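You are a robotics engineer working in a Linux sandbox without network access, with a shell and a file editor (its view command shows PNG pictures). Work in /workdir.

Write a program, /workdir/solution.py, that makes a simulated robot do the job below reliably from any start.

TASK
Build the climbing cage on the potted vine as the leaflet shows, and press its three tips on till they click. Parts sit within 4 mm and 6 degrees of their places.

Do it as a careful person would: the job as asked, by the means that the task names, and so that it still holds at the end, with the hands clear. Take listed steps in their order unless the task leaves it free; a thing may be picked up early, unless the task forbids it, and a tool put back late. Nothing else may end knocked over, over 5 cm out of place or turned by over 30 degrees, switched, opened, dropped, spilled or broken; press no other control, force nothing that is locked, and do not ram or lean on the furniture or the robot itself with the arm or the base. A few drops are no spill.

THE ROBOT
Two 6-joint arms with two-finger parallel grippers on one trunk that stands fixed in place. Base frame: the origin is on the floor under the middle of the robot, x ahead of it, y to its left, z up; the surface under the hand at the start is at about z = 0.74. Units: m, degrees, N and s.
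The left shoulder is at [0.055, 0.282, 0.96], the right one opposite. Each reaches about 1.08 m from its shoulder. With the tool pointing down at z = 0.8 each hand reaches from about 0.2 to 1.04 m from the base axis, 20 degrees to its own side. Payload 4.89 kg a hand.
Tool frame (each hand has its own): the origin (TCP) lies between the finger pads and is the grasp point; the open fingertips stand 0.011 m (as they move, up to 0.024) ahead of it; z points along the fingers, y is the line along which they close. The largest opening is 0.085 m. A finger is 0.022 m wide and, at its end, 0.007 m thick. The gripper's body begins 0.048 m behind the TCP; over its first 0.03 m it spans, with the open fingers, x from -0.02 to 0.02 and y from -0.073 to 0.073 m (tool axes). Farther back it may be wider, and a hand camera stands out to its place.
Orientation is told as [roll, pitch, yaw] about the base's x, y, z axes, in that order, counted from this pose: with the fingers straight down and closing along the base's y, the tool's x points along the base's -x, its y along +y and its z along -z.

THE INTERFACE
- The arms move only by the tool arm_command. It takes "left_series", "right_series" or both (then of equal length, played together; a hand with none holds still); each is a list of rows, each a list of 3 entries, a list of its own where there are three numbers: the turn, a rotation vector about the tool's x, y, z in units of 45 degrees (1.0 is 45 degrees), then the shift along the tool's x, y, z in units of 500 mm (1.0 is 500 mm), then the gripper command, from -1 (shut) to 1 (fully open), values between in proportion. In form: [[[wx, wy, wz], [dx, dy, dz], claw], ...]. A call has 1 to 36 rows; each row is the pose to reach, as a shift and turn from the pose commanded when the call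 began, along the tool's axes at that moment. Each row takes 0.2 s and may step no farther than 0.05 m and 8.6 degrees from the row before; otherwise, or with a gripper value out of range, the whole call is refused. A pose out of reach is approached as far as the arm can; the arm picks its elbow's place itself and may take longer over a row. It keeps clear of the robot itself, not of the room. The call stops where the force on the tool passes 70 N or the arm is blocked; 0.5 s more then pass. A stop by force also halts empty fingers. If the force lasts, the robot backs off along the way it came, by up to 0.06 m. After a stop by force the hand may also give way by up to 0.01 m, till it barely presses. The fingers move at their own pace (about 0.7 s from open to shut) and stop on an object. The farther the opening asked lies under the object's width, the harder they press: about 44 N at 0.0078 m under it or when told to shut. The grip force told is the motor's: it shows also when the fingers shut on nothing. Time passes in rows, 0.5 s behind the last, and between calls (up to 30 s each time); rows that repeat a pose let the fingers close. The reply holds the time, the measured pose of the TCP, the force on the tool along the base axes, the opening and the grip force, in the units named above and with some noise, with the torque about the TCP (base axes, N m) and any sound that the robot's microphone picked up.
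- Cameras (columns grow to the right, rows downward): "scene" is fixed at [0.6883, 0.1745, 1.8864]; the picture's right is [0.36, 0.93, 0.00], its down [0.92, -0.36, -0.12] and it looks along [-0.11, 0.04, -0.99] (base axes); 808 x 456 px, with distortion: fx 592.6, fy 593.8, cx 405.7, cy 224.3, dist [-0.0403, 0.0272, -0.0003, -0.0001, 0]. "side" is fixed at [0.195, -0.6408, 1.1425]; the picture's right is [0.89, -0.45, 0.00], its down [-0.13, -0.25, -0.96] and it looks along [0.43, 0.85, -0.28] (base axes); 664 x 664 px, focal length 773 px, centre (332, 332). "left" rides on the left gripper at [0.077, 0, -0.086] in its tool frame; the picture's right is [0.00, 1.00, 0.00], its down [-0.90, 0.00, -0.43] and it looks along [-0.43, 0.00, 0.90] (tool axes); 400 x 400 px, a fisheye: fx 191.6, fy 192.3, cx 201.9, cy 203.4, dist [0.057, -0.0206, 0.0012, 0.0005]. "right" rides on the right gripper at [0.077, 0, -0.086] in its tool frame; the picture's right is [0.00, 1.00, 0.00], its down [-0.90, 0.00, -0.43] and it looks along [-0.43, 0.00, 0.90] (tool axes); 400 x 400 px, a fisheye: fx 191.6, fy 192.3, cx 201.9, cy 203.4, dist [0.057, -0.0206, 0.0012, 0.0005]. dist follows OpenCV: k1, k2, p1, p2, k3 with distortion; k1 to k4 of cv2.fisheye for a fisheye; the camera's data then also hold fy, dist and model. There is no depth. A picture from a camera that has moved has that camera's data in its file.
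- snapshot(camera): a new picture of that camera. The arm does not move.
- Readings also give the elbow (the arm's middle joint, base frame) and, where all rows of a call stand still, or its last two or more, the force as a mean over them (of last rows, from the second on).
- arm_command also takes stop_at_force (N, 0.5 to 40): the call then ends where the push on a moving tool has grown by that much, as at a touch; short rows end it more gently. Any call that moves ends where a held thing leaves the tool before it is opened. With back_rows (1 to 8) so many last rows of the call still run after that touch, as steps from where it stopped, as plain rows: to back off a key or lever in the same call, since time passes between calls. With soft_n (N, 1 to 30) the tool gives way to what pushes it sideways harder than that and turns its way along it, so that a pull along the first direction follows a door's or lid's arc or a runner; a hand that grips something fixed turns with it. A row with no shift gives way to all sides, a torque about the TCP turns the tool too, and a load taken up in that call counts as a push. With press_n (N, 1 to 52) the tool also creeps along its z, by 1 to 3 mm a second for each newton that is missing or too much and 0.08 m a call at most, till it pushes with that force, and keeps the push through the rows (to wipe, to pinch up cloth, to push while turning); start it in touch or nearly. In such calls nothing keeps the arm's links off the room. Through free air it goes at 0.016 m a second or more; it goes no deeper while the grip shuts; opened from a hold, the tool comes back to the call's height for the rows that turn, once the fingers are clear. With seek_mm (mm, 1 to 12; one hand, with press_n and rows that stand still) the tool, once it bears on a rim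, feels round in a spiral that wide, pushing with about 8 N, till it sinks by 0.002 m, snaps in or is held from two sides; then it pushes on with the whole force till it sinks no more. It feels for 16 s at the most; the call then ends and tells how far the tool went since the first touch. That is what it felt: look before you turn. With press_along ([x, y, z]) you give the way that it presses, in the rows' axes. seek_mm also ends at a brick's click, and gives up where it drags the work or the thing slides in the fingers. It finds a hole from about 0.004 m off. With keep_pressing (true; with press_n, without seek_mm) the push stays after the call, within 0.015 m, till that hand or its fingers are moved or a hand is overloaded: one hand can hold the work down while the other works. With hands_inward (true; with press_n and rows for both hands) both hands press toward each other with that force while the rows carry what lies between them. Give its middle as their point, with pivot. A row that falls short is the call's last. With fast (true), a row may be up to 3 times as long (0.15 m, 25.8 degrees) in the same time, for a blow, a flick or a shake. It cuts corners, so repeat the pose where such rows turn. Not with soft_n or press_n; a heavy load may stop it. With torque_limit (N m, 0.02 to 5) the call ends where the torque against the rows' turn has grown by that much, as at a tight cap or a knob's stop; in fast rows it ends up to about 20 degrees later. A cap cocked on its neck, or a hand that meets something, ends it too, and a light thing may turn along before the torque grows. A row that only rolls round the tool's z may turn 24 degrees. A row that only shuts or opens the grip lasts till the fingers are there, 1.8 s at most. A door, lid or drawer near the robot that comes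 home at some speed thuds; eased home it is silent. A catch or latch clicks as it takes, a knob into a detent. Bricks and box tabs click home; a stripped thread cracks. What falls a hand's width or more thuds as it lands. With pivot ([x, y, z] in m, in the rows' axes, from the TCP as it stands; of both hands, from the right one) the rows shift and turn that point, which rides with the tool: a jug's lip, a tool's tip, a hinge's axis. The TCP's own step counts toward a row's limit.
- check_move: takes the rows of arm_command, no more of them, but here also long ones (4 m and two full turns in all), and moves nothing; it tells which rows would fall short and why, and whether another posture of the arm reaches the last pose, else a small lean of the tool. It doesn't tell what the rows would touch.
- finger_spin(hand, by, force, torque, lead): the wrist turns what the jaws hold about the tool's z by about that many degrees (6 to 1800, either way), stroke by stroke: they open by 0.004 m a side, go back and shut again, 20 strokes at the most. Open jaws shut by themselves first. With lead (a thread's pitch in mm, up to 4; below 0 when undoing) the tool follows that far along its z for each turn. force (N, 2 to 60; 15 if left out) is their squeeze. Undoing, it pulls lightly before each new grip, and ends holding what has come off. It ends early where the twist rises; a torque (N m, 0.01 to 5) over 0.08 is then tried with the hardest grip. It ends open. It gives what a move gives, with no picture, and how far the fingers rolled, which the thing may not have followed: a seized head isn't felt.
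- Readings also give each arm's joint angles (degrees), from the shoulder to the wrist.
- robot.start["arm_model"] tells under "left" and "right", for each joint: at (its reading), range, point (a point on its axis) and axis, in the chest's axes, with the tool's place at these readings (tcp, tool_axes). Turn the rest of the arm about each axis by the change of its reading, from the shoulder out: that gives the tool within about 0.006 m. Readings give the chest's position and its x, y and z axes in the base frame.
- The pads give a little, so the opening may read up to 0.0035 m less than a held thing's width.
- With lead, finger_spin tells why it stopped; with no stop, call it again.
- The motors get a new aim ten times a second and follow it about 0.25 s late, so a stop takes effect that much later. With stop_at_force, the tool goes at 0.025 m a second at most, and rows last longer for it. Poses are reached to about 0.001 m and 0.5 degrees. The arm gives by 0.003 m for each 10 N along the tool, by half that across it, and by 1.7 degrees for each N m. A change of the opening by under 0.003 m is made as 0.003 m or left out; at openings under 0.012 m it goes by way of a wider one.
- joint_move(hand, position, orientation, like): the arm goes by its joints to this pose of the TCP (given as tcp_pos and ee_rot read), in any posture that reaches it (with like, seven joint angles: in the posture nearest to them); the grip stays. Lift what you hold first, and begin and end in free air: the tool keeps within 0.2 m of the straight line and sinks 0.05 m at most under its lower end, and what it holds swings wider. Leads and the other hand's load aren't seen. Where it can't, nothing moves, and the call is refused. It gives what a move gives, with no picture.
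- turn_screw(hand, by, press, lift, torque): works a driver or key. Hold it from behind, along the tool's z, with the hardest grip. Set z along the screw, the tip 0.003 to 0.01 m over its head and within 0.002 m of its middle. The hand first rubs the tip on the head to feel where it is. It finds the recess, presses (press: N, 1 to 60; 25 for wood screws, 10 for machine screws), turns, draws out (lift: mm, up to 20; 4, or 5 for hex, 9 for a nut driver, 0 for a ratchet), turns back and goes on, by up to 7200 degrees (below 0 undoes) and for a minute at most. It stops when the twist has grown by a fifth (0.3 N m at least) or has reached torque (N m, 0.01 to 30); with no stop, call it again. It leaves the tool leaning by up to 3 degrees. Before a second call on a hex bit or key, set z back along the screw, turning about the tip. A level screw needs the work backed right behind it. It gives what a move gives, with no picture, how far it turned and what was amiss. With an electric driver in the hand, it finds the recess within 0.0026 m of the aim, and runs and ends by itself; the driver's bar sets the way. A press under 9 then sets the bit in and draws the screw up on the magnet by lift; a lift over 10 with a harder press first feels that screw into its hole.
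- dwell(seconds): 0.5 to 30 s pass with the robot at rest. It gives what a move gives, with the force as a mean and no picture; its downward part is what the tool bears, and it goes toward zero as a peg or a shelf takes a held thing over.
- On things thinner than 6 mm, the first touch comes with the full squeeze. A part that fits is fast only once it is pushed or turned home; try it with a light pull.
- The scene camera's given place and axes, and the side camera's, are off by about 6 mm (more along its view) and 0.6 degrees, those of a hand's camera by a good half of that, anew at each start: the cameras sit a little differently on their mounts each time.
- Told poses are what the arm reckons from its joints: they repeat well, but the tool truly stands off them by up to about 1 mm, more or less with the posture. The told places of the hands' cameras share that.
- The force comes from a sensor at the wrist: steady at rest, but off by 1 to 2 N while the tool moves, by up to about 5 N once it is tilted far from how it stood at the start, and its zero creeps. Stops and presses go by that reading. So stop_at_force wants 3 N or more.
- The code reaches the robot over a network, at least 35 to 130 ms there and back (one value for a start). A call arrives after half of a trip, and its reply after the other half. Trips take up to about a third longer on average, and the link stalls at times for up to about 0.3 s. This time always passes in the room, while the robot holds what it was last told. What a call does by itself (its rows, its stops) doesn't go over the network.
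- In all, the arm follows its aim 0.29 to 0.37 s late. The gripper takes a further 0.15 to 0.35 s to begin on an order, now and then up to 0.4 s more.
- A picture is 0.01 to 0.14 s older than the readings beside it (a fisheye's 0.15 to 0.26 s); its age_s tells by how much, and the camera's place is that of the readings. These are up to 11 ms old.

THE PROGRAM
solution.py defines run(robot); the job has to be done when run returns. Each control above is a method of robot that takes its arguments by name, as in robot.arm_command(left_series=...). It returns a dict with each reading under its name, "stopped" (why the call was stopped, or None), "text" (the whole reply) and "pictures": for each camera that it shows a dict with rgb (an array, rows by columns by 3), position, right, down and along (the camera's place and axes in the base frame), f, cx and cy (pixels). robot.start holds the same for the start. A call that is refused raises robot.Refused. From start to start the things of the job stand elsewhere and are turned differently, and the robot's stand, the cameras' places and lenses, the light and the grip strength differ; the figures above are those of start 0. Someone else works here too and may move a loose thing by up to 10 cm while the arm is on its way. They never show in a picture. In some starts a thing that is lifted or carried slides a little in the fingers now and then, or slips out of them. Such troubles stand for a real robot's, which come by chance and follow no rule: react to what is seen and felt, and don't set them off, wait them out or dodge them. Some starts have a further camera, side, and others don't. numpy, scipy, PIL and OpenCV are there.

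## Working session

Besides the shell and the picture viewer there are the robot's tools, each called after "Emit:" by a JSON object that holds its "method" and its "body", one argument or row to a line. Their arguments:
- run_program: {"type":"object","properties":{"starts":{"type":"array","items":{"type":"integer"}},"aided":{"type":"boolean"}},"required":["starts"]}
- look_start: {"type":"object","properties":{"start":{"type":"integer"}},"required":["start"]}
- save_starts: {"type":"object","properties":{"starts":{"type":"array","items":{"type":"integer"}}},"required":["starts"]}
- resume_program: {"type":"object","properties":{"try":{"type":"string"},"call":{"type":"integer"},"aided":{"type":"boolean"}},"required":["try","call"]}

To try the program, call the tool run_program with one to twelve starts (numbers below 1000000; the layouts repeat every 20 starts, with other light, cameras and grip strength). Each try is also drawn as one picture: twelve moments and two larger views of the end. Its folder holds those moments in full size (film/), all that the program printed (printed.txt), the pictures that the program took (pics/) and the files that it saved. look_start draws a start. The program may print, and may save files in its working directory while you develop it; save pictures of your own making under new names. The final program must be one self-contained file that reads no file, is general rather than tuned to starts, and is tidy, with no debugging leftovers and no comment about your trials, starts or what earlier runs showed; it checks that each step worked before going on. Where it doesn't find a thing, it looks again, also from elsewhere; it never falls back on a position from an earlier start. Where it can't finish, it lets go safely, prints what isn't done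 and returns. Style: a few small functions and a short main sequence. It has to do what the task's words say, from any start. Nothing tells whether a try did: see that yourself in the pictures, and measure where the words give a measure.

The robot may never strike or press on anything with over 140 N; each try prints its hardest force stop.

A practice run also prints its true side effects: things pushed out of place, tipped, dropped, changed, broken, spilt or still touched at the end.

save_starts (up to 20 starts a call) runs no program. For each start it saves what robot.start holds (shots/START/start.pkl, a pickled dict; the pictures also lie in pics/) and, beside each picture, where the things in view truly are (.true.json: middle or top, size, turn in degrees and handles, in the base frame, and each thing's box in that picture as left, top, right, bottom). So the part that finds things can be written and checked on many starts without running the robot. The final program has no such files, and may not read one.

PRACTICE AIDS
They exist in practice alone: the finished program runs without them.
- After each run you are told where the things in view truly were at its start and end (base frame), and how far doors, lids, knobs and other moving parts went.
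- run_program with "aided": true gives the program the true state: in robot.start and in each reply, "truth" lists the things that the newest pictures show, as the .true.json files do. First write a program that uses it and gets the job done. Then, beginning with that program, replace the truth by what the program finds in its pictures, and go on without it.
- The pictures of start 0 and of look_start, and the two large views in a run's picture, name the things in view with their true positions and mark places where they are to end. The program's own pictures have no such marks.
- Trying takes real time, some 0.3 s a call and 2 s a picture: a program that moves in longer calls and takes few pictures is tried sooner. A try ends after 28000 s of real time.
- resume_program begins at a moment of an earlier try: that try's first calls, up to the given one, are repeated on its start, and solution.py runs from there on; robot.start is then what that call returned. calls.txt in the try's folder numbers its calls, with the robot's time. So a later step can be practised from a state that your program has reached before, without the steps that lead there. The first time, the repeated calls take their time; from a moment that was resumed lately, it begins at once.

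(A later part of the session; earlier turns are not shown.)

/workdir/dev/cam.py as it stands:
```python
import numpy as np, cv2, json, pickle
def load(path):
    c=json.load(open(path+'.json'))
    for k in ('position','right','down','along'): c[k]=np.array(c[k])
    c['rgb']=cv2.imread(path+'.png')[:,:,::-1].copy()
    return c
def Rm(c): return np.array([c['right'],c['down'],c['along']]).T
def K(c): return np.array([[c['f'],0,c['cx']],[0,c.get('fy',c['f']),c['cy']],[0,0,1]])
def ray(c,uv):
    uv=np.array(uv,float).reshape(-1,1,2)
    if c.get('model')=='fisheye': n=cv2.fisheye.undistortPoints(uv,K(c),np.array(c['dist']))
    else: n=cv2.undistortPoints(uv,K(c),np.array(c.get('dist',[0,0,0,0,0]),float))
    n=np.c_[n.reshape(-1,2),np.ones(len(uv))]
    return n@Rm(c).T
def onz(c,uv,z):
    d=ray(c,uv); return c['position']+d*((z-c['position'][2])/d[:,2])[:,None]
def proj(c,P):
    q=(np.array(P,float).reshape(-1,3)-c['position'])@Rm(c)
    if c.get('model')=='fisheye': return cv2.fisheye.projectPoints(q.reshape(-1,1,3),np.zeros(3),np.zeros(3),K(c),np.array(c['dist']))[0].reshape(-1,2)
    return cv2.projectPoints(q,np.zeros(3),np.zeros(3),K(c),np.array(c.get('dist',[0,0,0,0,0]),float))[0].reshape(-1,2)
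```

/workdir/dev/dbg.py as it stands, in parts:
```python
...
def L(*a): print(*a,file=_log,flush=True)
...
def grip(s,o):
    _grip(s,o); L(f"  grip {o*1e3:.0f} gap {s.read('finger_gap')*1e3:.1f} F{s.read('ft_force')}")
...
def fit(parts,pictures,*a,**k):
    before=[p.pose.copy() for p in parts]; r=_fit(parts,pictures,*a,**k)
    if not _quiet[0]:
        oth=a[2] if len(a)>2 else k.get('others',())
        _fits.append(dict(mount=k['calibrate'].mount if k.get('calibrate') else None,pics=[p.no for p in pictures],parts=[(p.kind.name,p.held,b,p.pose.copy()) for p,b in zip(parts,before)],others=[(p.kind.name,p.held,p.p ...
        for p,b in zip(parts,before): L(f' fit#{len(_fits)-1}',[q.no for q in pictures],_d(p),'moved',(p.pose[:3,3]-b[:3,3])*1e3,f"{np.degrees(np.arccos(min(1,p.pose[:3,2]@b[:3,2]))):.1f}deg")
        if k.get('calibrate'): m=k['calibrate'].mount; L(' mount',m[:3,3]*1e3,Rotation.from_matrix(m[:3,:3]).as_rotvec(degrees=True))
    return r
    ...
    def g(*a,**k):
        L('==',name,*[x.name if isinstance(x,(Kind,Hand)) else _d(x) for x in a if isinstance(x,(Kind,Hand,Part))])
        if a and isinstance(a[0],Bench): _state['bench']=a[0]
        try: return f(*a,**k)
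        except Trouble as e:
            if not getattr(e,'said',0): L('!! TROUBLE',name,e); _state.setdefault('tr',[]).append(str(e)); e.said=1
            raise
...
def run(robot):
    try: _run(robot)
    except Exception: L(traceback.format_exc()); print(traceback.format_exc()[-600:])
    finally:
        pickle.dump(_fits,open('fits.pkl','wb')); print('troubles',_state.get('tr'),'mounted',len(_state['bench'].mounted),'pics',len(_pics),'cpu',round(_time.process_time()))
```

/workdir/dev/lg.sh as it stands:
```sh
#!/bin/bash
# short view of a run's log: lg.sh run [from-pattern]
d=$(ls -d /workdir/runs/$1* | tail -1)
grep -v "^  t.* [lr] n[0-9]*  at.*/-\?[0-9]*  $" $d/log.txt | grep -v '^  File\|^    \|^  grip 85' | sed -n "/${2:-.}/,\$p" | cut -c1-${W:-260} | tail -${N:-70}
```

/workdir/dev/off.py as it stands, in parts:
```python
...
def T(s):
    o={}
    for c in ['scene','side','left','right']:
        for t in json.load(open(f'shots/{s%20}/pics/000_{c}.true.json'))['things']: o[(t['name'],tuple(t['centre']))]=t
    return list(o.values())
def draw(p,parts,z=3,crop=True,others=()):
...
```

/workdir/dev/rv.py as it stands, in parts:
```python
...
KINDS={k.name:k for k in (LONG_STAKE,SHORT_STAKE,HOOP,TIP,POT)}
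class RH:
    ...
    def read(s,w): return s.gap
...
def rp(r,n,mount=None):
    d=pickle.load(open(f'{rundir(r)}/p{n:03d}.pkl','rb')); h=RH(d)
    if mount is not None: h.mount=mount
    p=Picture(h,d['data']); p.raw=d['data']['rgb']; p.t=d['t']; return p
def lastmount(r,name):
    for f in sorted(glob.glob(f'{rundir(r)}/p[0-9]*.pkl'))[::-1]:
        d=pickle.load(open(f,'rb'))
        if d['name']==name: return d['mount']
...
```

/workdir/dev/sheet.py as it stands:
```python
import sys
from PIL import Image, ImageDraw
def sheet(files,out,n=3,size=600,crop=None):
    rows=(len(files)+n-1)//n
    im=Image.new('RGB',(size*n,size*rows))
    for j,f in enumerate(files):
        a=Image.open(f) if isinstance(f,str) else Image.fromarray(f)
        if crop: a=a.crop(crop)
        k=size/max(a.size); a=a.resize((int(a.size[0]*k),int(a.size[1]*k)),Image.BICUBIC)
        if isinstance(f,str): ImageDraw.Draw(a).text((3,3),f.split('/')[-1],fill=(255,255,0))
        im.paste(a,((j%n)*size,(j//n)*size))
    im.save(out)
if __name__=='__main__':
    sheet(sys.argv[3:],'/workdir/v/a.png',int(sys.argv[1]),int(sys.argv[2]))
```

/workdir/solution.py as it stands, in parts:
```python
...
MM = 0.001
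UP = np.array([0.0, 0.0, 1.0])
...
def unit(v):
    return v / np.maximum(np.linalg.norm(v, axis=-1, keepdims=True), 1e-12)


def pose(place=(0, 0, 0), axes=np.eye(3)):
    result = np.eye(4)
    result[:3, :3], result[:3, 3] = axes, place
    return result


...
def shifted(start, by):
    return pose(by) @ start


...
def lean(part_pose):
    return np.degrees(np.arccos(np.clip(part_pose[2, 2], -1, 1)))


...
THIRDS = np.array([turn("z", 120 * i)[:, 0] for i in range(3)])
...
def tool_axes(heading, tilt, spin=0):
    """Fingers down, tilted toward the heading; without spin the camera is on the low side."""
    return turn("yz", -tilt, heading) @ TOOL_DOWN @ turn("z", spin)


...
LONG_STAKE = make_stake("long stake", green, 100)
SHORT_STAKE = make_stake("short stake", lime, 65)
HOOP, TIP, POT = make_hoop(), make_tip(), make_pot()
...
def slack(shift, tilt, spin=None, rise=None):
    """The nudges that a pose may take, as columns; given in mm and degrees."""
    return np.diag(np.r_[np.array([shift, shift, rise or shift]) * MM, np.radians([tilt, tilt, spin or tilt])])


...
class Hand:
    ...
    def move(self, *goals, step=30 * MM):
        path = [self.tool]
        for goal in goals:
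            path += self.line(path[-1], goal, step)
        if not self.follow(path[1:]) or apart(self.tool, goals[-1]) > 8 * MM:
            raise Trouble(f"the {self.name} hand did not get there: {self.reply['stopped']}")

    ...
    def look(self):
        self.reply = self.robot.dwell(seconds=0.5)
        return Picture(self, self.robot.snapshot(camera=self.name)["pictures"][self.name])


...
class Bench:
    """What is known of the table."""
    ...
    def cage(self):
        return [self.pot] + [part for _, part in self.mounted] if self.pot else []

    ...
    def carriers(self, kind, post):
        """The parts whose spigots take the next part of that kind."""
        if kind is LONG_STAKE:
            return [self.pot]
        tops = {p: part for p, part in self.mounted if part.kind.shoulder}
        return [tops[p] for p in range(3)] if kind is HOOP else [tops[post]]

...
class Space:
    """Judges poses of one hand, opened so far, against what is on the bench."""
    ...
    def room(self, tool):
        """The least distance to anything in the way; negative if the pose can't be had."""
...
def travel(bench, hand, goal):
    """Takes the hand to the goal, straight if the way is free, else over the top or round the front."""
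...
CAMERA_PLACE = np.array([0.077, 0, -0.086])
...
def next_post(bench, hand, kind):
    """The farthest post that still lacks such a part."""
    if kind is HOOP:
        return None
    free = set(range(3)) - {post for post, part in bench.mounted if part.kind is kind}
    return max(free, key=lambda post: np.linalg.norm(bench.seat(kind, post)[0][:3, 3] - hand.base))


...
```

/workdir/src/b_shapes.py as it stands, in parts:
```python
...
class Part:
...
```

```bash
cd /workdir; python3 - <<'EOF'
import sys; sys.path.insert(0,'dev')
from rv import *
ims=[]
fits=pickle.load(open('runs/007_start0/fits.pkl','rb'))
for n,nos in ((83,(77,78)),(84,(79,80))):
    p=rp('007',n); parts=[Part(KINDS[k],b,h) for no in nos for k,h,a,b in fits[no]['parts']]
    im=draw(p,parts,z=6,crop=False); ims.append(im[130*6:290*6,125*6:285*6])
sheet(ims,'v/a.png',2,800)
EOF
```

```text
(no output)
```

View /workdir/v/a.png

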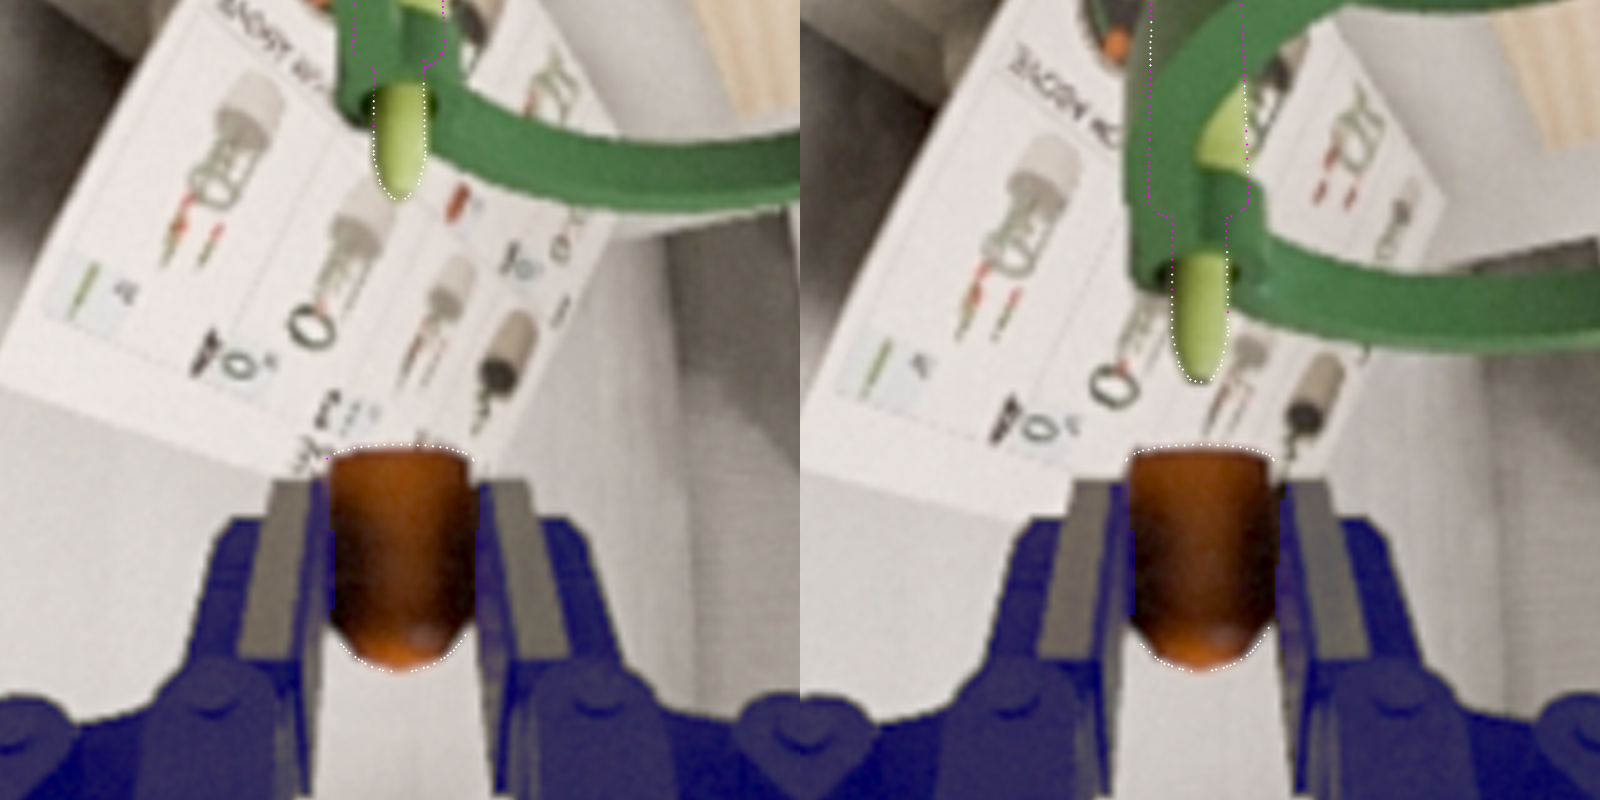

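```bash
cd /workdir; sed -n '341,348p' runs/007_start0/calls.txt; cat > dev/exp.py <<'EOF'
"""exp.py body.py statefile : builds solution.py = library + debug hooks + embedded state + body (defines main(bench))"""
import sys,subprocess,base64
subprocess.run('cat src/[a-z]_*.py dev/dbg.py > solution.py',shell=True,cwd='/workdir')
st=base64.b64encode(open(sys.argv[2],'rb').read()).decode()
open('/workdir/solution.py','a').write(f'''
import base64
def _restore(robot):
    st=pickle.loads(base64.b64decode("{st}"))
    K={{k.name:k for k in (LONG_STAKE,SHORT_STAKE,HOOP,TIP,POT)}}
    for k,v in st['start'].items(): robot.start.setdefault(k,v)
    if 'left_tcp_pos' not in robot.start: robot.start.update(robot.dwell(seconds=0.5))
    b=Bench(robot); mk=lambda t: t and Part(K[t[0]],np.array(t[1]),t[2])
    b.pot=mk(st['pot']); b.board=np.array(st['board']); b.loose=[mk(t) for t in st['loose']]; b.mounted=[(p,mk(t)) for p,t in st['mounted']]
    for h,(m,o,l) in zip(b.hands,st['hands']): h.mount=np.array(m); h.opening=o; h.load=mk(l)
    _state['bench']=b
    return b
'''+open(sys.argv[1]).read()+'''
_run=lambda robot: main(_restore(robot))
''')
EOF
python3 - <<'EOF'
import sys; sys.path.insert(0,'dev')
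from rv import *
fits=pickle.load(open('runs/007_start0/fits.pkl','rb'))
s0=pickle.load(open('shots/0/start.pkl','rb'))
t=lambda k,h,p:(k,p.tolist(),h)
f=fits[80]; oth=f['others']; print([(k,h,np.round(p[:3,3]*1e3)) for k,h,p in oth])
parts=oth[:5]+[(f['parts'][0][0],False,f['parts'][0][3])]+oth[5:]
pot=parts[0]; 
def post(p): return int(np.argmax(THIRDS@(np.linalg.inv(pot[2])@p)[:3,3]))
mounted=[(None if k=='hoop' else post(p),t(k,h,p)) for k,h,p in parts[1:-1]]
tips=[t(k,h,b) for k,h,a,b in fits[8]['parts'] if b[0,3]<.6]
st=dict(start={k:s0[k] for k in ('arm_model','chest position')},pot=t(*pot),board=pose([.5907,-.0704,.749]).tolist(),loose=tips,mounted=mounted,
 hands=[(lastmount('007','left').tolist(),.019,None),(lastmount('007','right').tolist(),0,t(*parts[-1]))])
print([m[0] for m in mounted],len(tips),type(s0['arm_model']['left']['point']))
pickle.dump(st,open('dev/s007.pkl','wb'))
EOF
cat > dev/x1.py <<'EOF'
def main(b):
    left,right=b.hands; part=right.load; post=next_post(b,right,TIP)
    left.grip(0)
    seat,standing=b.seat(TIP,post); target=seat[:3,3]+standing*UP
    axes=tool_axes(-30,60); tool=pose(target-axes@(0.21*unit(np.array([-.25,0,1]))+CAMERA_PLACE),axes)
    L('room',Space(b,left,0).room(tool),tool[:3,3])
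    travel(b,left,tool)
    pl=left.look(); pr=right.look()
    pl.tool=right.tool   # held part lives in the right tool frame
    pl.open_view=pl.open_view
    car=b.carriers(TIP,post)
    fit([part],[pl,pr],slack(2,2),(6,4,3,2,2),b.cage())
    fit(car,[pl,pr],slack(2,1,1,.5),(6,4,3,2,2),[p for p in b.cage() if p not in car])
    seat,_=b.seat(TIP,post)
    now=right.tool@part.pose; L('offset',(now[:3,3]-seat[:3,3])*1e3,lean(now))
    tool=shifted(right.tool,seat[:3,3]-now[:3,3])
    for h in (20,18,17,16,15,14,12,10,8,6,4,2,0,-2,-4,-6):
        right.move(shifted(tool,h*MM*UP),step=2*MM)
        right.reply=r=b.hands[0].robot.dwell(seconds=.5); L('h',h,(right.tool[:3,3]-tool[:3,3])*1e3,right.read('ft_force'),r['text'][-1:] if 0 else [l for l in r['text'].split('\n') if not l.startswith(('time','left','right','chest'))])
        if h in (18,15,12,6,0,-6): left.look()
        if right.read('ft_force')[2]>30: break
    left.look(); right.grip(.03); left.look()
EOF
python3 dev/exp.py dev/x1.py dev/s007.pkl; python3 -c "import solution"
```

```text
341 577.4 s dwell
342 577.5 s snapshot
343 579.1 s arm_command
344 580.2 s dwell
345 580.2 s snapshot
346 581.5 s arm_command
347 582.4 s arm_command
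348 584.1 s arm_command
[('potted vine', False, array([599., 157., 739.])), ('long stake', False, array([654., 152., 829.])), ('long stake', False, array([577., 207., 828.])), ('long stake', False, array([566., 109., 829.])), ('hoop', False, array([601., 157., 931.])), ('short stake', False, array([576., 206., 940.])), ('short stake', False, array([569., 111., 941.])), ('hoop', False, array([ 600.,  157., 1008.])), ('tip', True, array([ 8., -1., 29.]))]
[0, 1, 2, None, 0, 1, 2, None] 2 <class 'list'>
```

Emit:
{"method": "resume_program", "body": {
  "try": "007_start0",
  "call": 344
}}

```text
start 0: the program ran to its end; ended at 635 s after 55 calls; force stops 0; side effects: none; picture: runs/008_start0/film.png
truly, at the start (base frame, m): potted vine middle [0.599, 0.157, 0.825], turned 26.0 degrees; long stake middle [0.648, -0.008, 0.813], turned -90.0 degrees; long stake middle [0.648, -0.07, 0.813], turned -90.0 degrees; long stake middle [0.648, -0.132, 0.813], turned -90.0 degrees; cage hoop middle [0.597, 0.622, 0.755], turned 136.0 degrees; short stake middle [0.59, -0.008, 0.795], turned -90.0 degrees; short stake middle [0.59, -0.07, 0.795], turned -90.0 degrees; short stake middle [0.59, -0.132, 0.795], turned -90.0 degrees; cage hoop middle [0.538, 0.393, 0.755], turned 108.0 degrees; stake tip middle [0.521, -0.039, 0.759], turned -158.0 degrees; stake tip middle [0.494, -0.087, 0.753], turned -96.0 degrees; stake tip middle [0.672, -0.18, 0.75], turned -155.0 degrees; stake board middle [0.59, -0.07, 0.753], turned -90.0 degrees; name plate middle [0.775, 0.39, 1.41], turned -90.0 degrees; tea towel middle [0.806, -0.232, 0.763], its own corners [[0.816, -0.094, 0.741], [0.737, -0.239, 0.741], [0.878, -0.34, 0.741], [0.884, -0.2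, 0.752]], 23% lying open; hoop board middle [0.579, 0.468, 0.744], turned -90.0 degrees
truly, at the end (base frame, m): potted vine middle [0.599, 0.157, 0.825], turned 26.0 degrees; long stake middle [0.568, 0.111, 0.894], turned -49.0 degrees; long stake middle [0.576, 0.207, 0.894], turned -9.0 degrees; long stake middle [0.654, 0.153, 0.894], turned -103.0 degrees; cage hoop middle [0.598, 0.16, 1.013], turned 115.0 degrees; short stake middle [0.567, 0.111, 0.988], turned -80.0 degrees; short stake middle [0.575, 0.206, 0.988], turned -64.0 degrees; short stake middle [0.654, 0.153, 0.988], turned -75.0 degrees; cage hoop middle [0.598, 0.16, 0.936], turned 115.0 degrees; stake tip middle [0.522, -0.04, 0.759], turned -159.0 degrees; stake tip middle [0.494, -0.087, 0.753], turned -97.0 degrees; stake tip middle [0.654, 0.153, 1.033], turned 114.0 degrees; yellow t-shirt middle [0.808, 0.074, 0.772], its own corners (two of the hem, then the upper outer ends) [[0.729, 0.07, 0.741], [0.801, 0.078, 0.741], [0.857, -0.024, 0.741], [0.753, 0.151, 0.741]], the middle of its top edge [0.892, 0.052, 0.745], 20% lying open; stake board middle [0.59, -0.071, 0.753], turned -90.0 degrees; rack rail middle [0.805, 0.075, 1.386], turned -90.0 degrees; name plate middle [0.775, 0.39, 1.41], turned -90.0 degrees
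troubles None mounted 8 pics 10 cpu 2
```

```bash
cd /workdir; ls runs; dev/lg.sh 008
```

```text
002_start0
003_start0
003_start13
003_start8
004_start0
005_start0
006_start0
007_start0
008_start0
  grip 0 gap 0.0 F[-0.2  0.1  0.2]
room 0.06593453020100512 [0.6 0.2 1.1]
 fit#0 [0, 1] tip* [ 6.4 -0.9 31.4] lean 134.0/-180 x-180.0 m0.56/75 moved [-1.7 -0.2  2.1] 0.3deg
 fit#1 [0, 1] short stake [655.5 152.9 941.1] lean 0.6/-144 x-0.1 m0.53/155 moved [-0.6 -1.1  0.8] 0.7deg
offset [ 2.9  5.  26.6] 0.053083019980893285
h 20 [-0.7  0.1 19.7] [1.3 0.2 0.6] []
h 18 [ 0.2 -0.2 17.7] [0.  0.1 0.2] []
h 17 [ 0.1 -0.1 17.7] [ 0.1 -0.1 -0.6] []
h 16 [ 0.3 -0.3 15.7] [ 0.1  0.1 -0.5] []
h 15 [-0.7  0.1 14.5] [ 0.1 -0.3 -1.3] []
h 14 [ 0.7  0.4 14.7] [ 0.1 -0.2 -0.4] []
h 12 [-0.6  0.2 11.8] [ 0.5 -0.1 -1. ] []
h 10 [ 0.1 -0.3 10.1] [ 0.7 -0.2  0.9] []
h 8 [-0.2 -0.6  9.2] [ 0.6 -0.3  3.1] []
h 6 [0.2 0.2 6.3] [0.6 0.4 4. ] []
h 4 [-0.2 -0.2  5.7] [0.1 0.3 7.3] []
h 2 [-0.1 -0.3  4.5] [ 0.3  0.3 10.9] []
  t619.8 r n3  at [ 644.9  137.3 1045. ] err [0.  0.2 0.5] F[ 0.4 -0.7 12.1] gap 20.7 j6 -24/24  ['heard: snap']
h 0 [0.  0.2 0.5] [ 0.5 -0.8 12.2] []
h -2 [-0.2 -0.2  0.4] [ 0.9  0.  16.7] []
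h -4 [-0.1  0.1 -0.1] [ 1.3 -0.2 22.9] []
h -6 [-0.4 -0.4 -0.3] [ 2.   0.7 32.6] []
  grip 30 gap 30.0 F[-0.4 -0.9 -0.7]
```

```bash
cd /workdir; python3 - <<'EOF'
import sys; sys.path.insert(0,'dev')
from rv import *
fits=pickle.load(open('runs/008_start0/fits.pkl','rb'))
p=rp('008',0); p.tool=rp('008',1).tool
parts=[Part(KINDS[k],b,h) for no in (0,1) for k,h,a,b in fits[no]['parts']]
ims=[draw(p,parts,z=3,crop=False),draw(p,parts,z=8,crop=False)[100*8:200*8,150*8:250*8]]
for n in (3,5,7,9): ims.append(draw(rp('008',n),[],z=8,crop=False)[100*8:200*8,150*8:250*8])
sheet(ims,'v/a.png',3,500)
EOF
```

```text
(no output)
```

View /workdir/v/a.png

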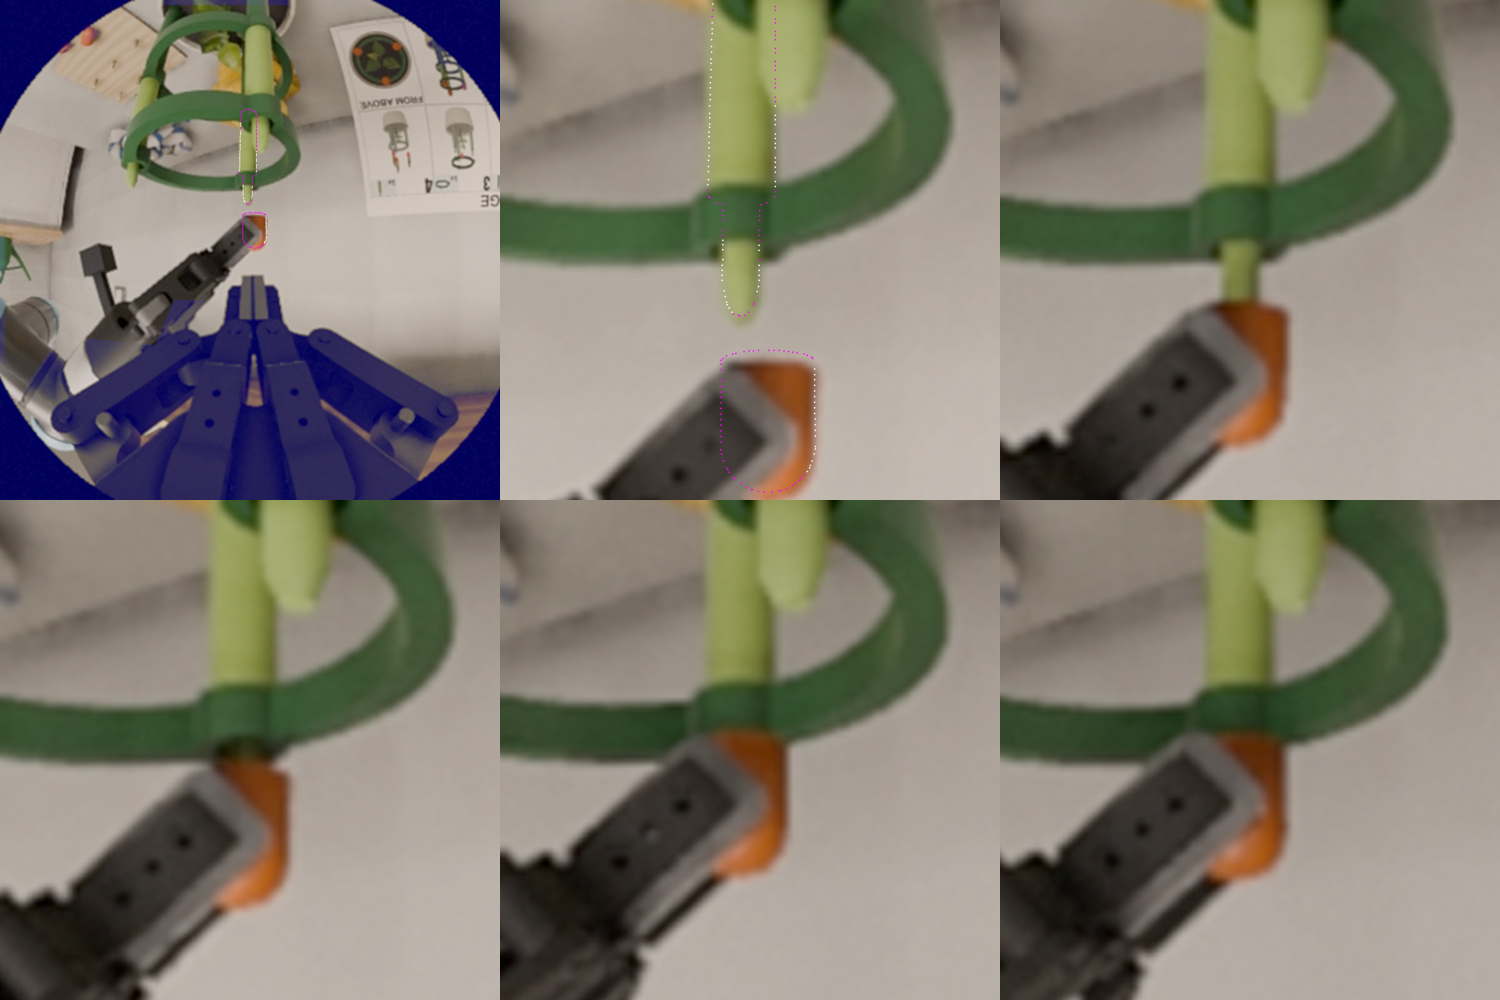

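```bash
cd /workdir; python3 - <<'EOF'
import sys; sys.path.insert(0,'dev')
from off import *
np.set_printoptions(precision=3)
for s in range(20):
    t=T(s); g=lambda n:[x for x in t if x['name']==n]
    if s==0: print(g('cage leaflet')[:1], {x['name'] for x in t})
    lf=g('cage leaflet'); 
    print(s,'pot',g('potted vine')[0]['centre'][:2],'sb',g('stake board')[0]['centre'][:2],'hb',g('hoop board')[0]['centre'][:2],'hoopx',max(h['centre'][0] for h in g('cage hoop')),'leaf',lf and (lf[0]['centre'],lf[0].get('size')))
s0=pickle.load(open('shots/0/start.pkl','rb')); print(s0['arm_model']['right']['range'])
EOF
```

```text
[] {'stake board', 'name plate', 'tea towel', 'short stake', 'cage hoop', 'potted vine', 'hoop board', 'stake tip', 'long stake'}
0 pot [0.599, 0.157] sb [0.59, -0.07] hb [0.579, 0.468] hoopx 0.597 leaf []
1 pot [0.59, 0.17] sb [0.59, -0.07] hb [0.573, 0.472] hoopx 0.556 leaf []
2 pot [0.587, 0.21] sb [0.64, -0.006] hb [0.635, 0.511] hoopx 0.669 leaf ([0.888, 0.48, 0.873], [0.42, 0.193, 0.265])
3 pot [0.616, 0.251] sb [0.69, 0.03] hb [0.659, 0.577] hoopx 0.67 leaf ([0.957, 0.536, 0.873], [0.42, 0.193, 0.265])
4 pot [0.482, 0.174] sb [0.59, -0.07] hb [0.569, 0.521] hoopx 0.572 leaf ([0.848, 0.5, 0.873], [0.42, 0.193, 0.265])Traceback (most recent call last):
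  File "<stdin>", line 8, in <module>
IndexError: list index out of range
```

```bash
cd /workdir; python3 - <<'EOF'
import sys; sys.path.insert(0,'dev')
from off import *
for s in range(5,20):
    t=T(s); g=lambda n:[x['centre'][:2] for x in t if x['name']==n]
    print(s,'pot',*g('potted vine'),'sb',*g('stake board'),'hb',*g('hoop board'),'hoops',*g('cage hoop'),'leaf',*g('cage leaflet'))
s0=pickle.load(open('shots/0/start.pkl','rb')); print(s0['arm_model']['right']['range'])
EOF
```

```text
5 pot [0.603, 0.175] sb [0.59, -0.02] hb hoops [0.59, 0.593] [0.576, 0.395] leaf [0.846, 0.528]
6 pot [0.481, 0.075] sb [0.59, -0.12] hb [0.58, 0.415] hoops [0.536, 0.566] [0.605, 0.322] leaf [0.835, 0.419]
7 pot [0.54, 0.203] sb [0.655, -0.067] hb [0.644, 0.474] hoops [0.625, 0.6] [0.644, 0.406] leaf [0.881, 0.426]
8 pot [0.579, 0.227] sb [0.59, -0.02] hb [0.597, 0.494] hoops [0.589, 0.631] [0.576, 0.428] leaf
9 pot [0.551, 0.208] sb [0.59, -0.02] hb [0.593, 0.502] hoops [0.578, 0.567] [0.534, 0.401] leaf [0.854, 0.518]
10 pot [0.608, 0.122] sb [0.596, -0.123] hb [0.576, 0.394] hoops [0.597, 0.495] [0.526, 0.314] leaf
11 pot [0.506, 0.232] sb [0.59, -0.02] hb hoops [0.609, 0.634] [0.531, 0.452] leaf [0.848, 0.474]
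12 pot [0.57, 0.218] sb hb [0.623, 0.511] hoops [0.657, 0.633] [0.585, 0.438] leaf [0.886, 0.512]
13 pot [0.532, 0.131] sb [0.638, -0.112] hb [0.635, 0.46] hoops [0.649, 0.545] [0.671, 0.382] leaf [0.891, 0.36]
14 pot [0.644, 0.124] sb [0.69, -0.12] hb [0.677, 0.428] hoops [0.663, 0.543] [0.677, 0.35] leaf
15 pot [0.482, 0.077] sb [0.598, -0.177] hb hoops [0.536, 0.52] [0.522, 0.303] leaf
16 pot [0.5, 0.152] sb [0.59, -0.07] hb hoops [0.55, 0.612] [0.58, 0.379] leaf [0.839, 0.477]
17 pot [0.574, 0.131] sb [0.637, -0.065] hb [0.624, 0.505] hoops [0.65, 0.624] [0.656, 0.393] leaf [0.89, 0.447]
18 pot [0.606, 0.137] sb hb [0.58, 0.415] hoops [0.614, 0.519] [0.538, 0.361] leaf [0.845, 0.426]
19 pot [0.622, 0.113] sb [0.69, -0.12] hb [0.681, 0.407] hoops [0.645, 0.53] [0.633, 0.316] leaf
[[-170.0, 170.0], [-95.0, 112.0], [0.0, 0.0], [2.0, 164.0], [-66.0, 273.0], [-170.0, 170.0], [-175.0, 175.0]]
```

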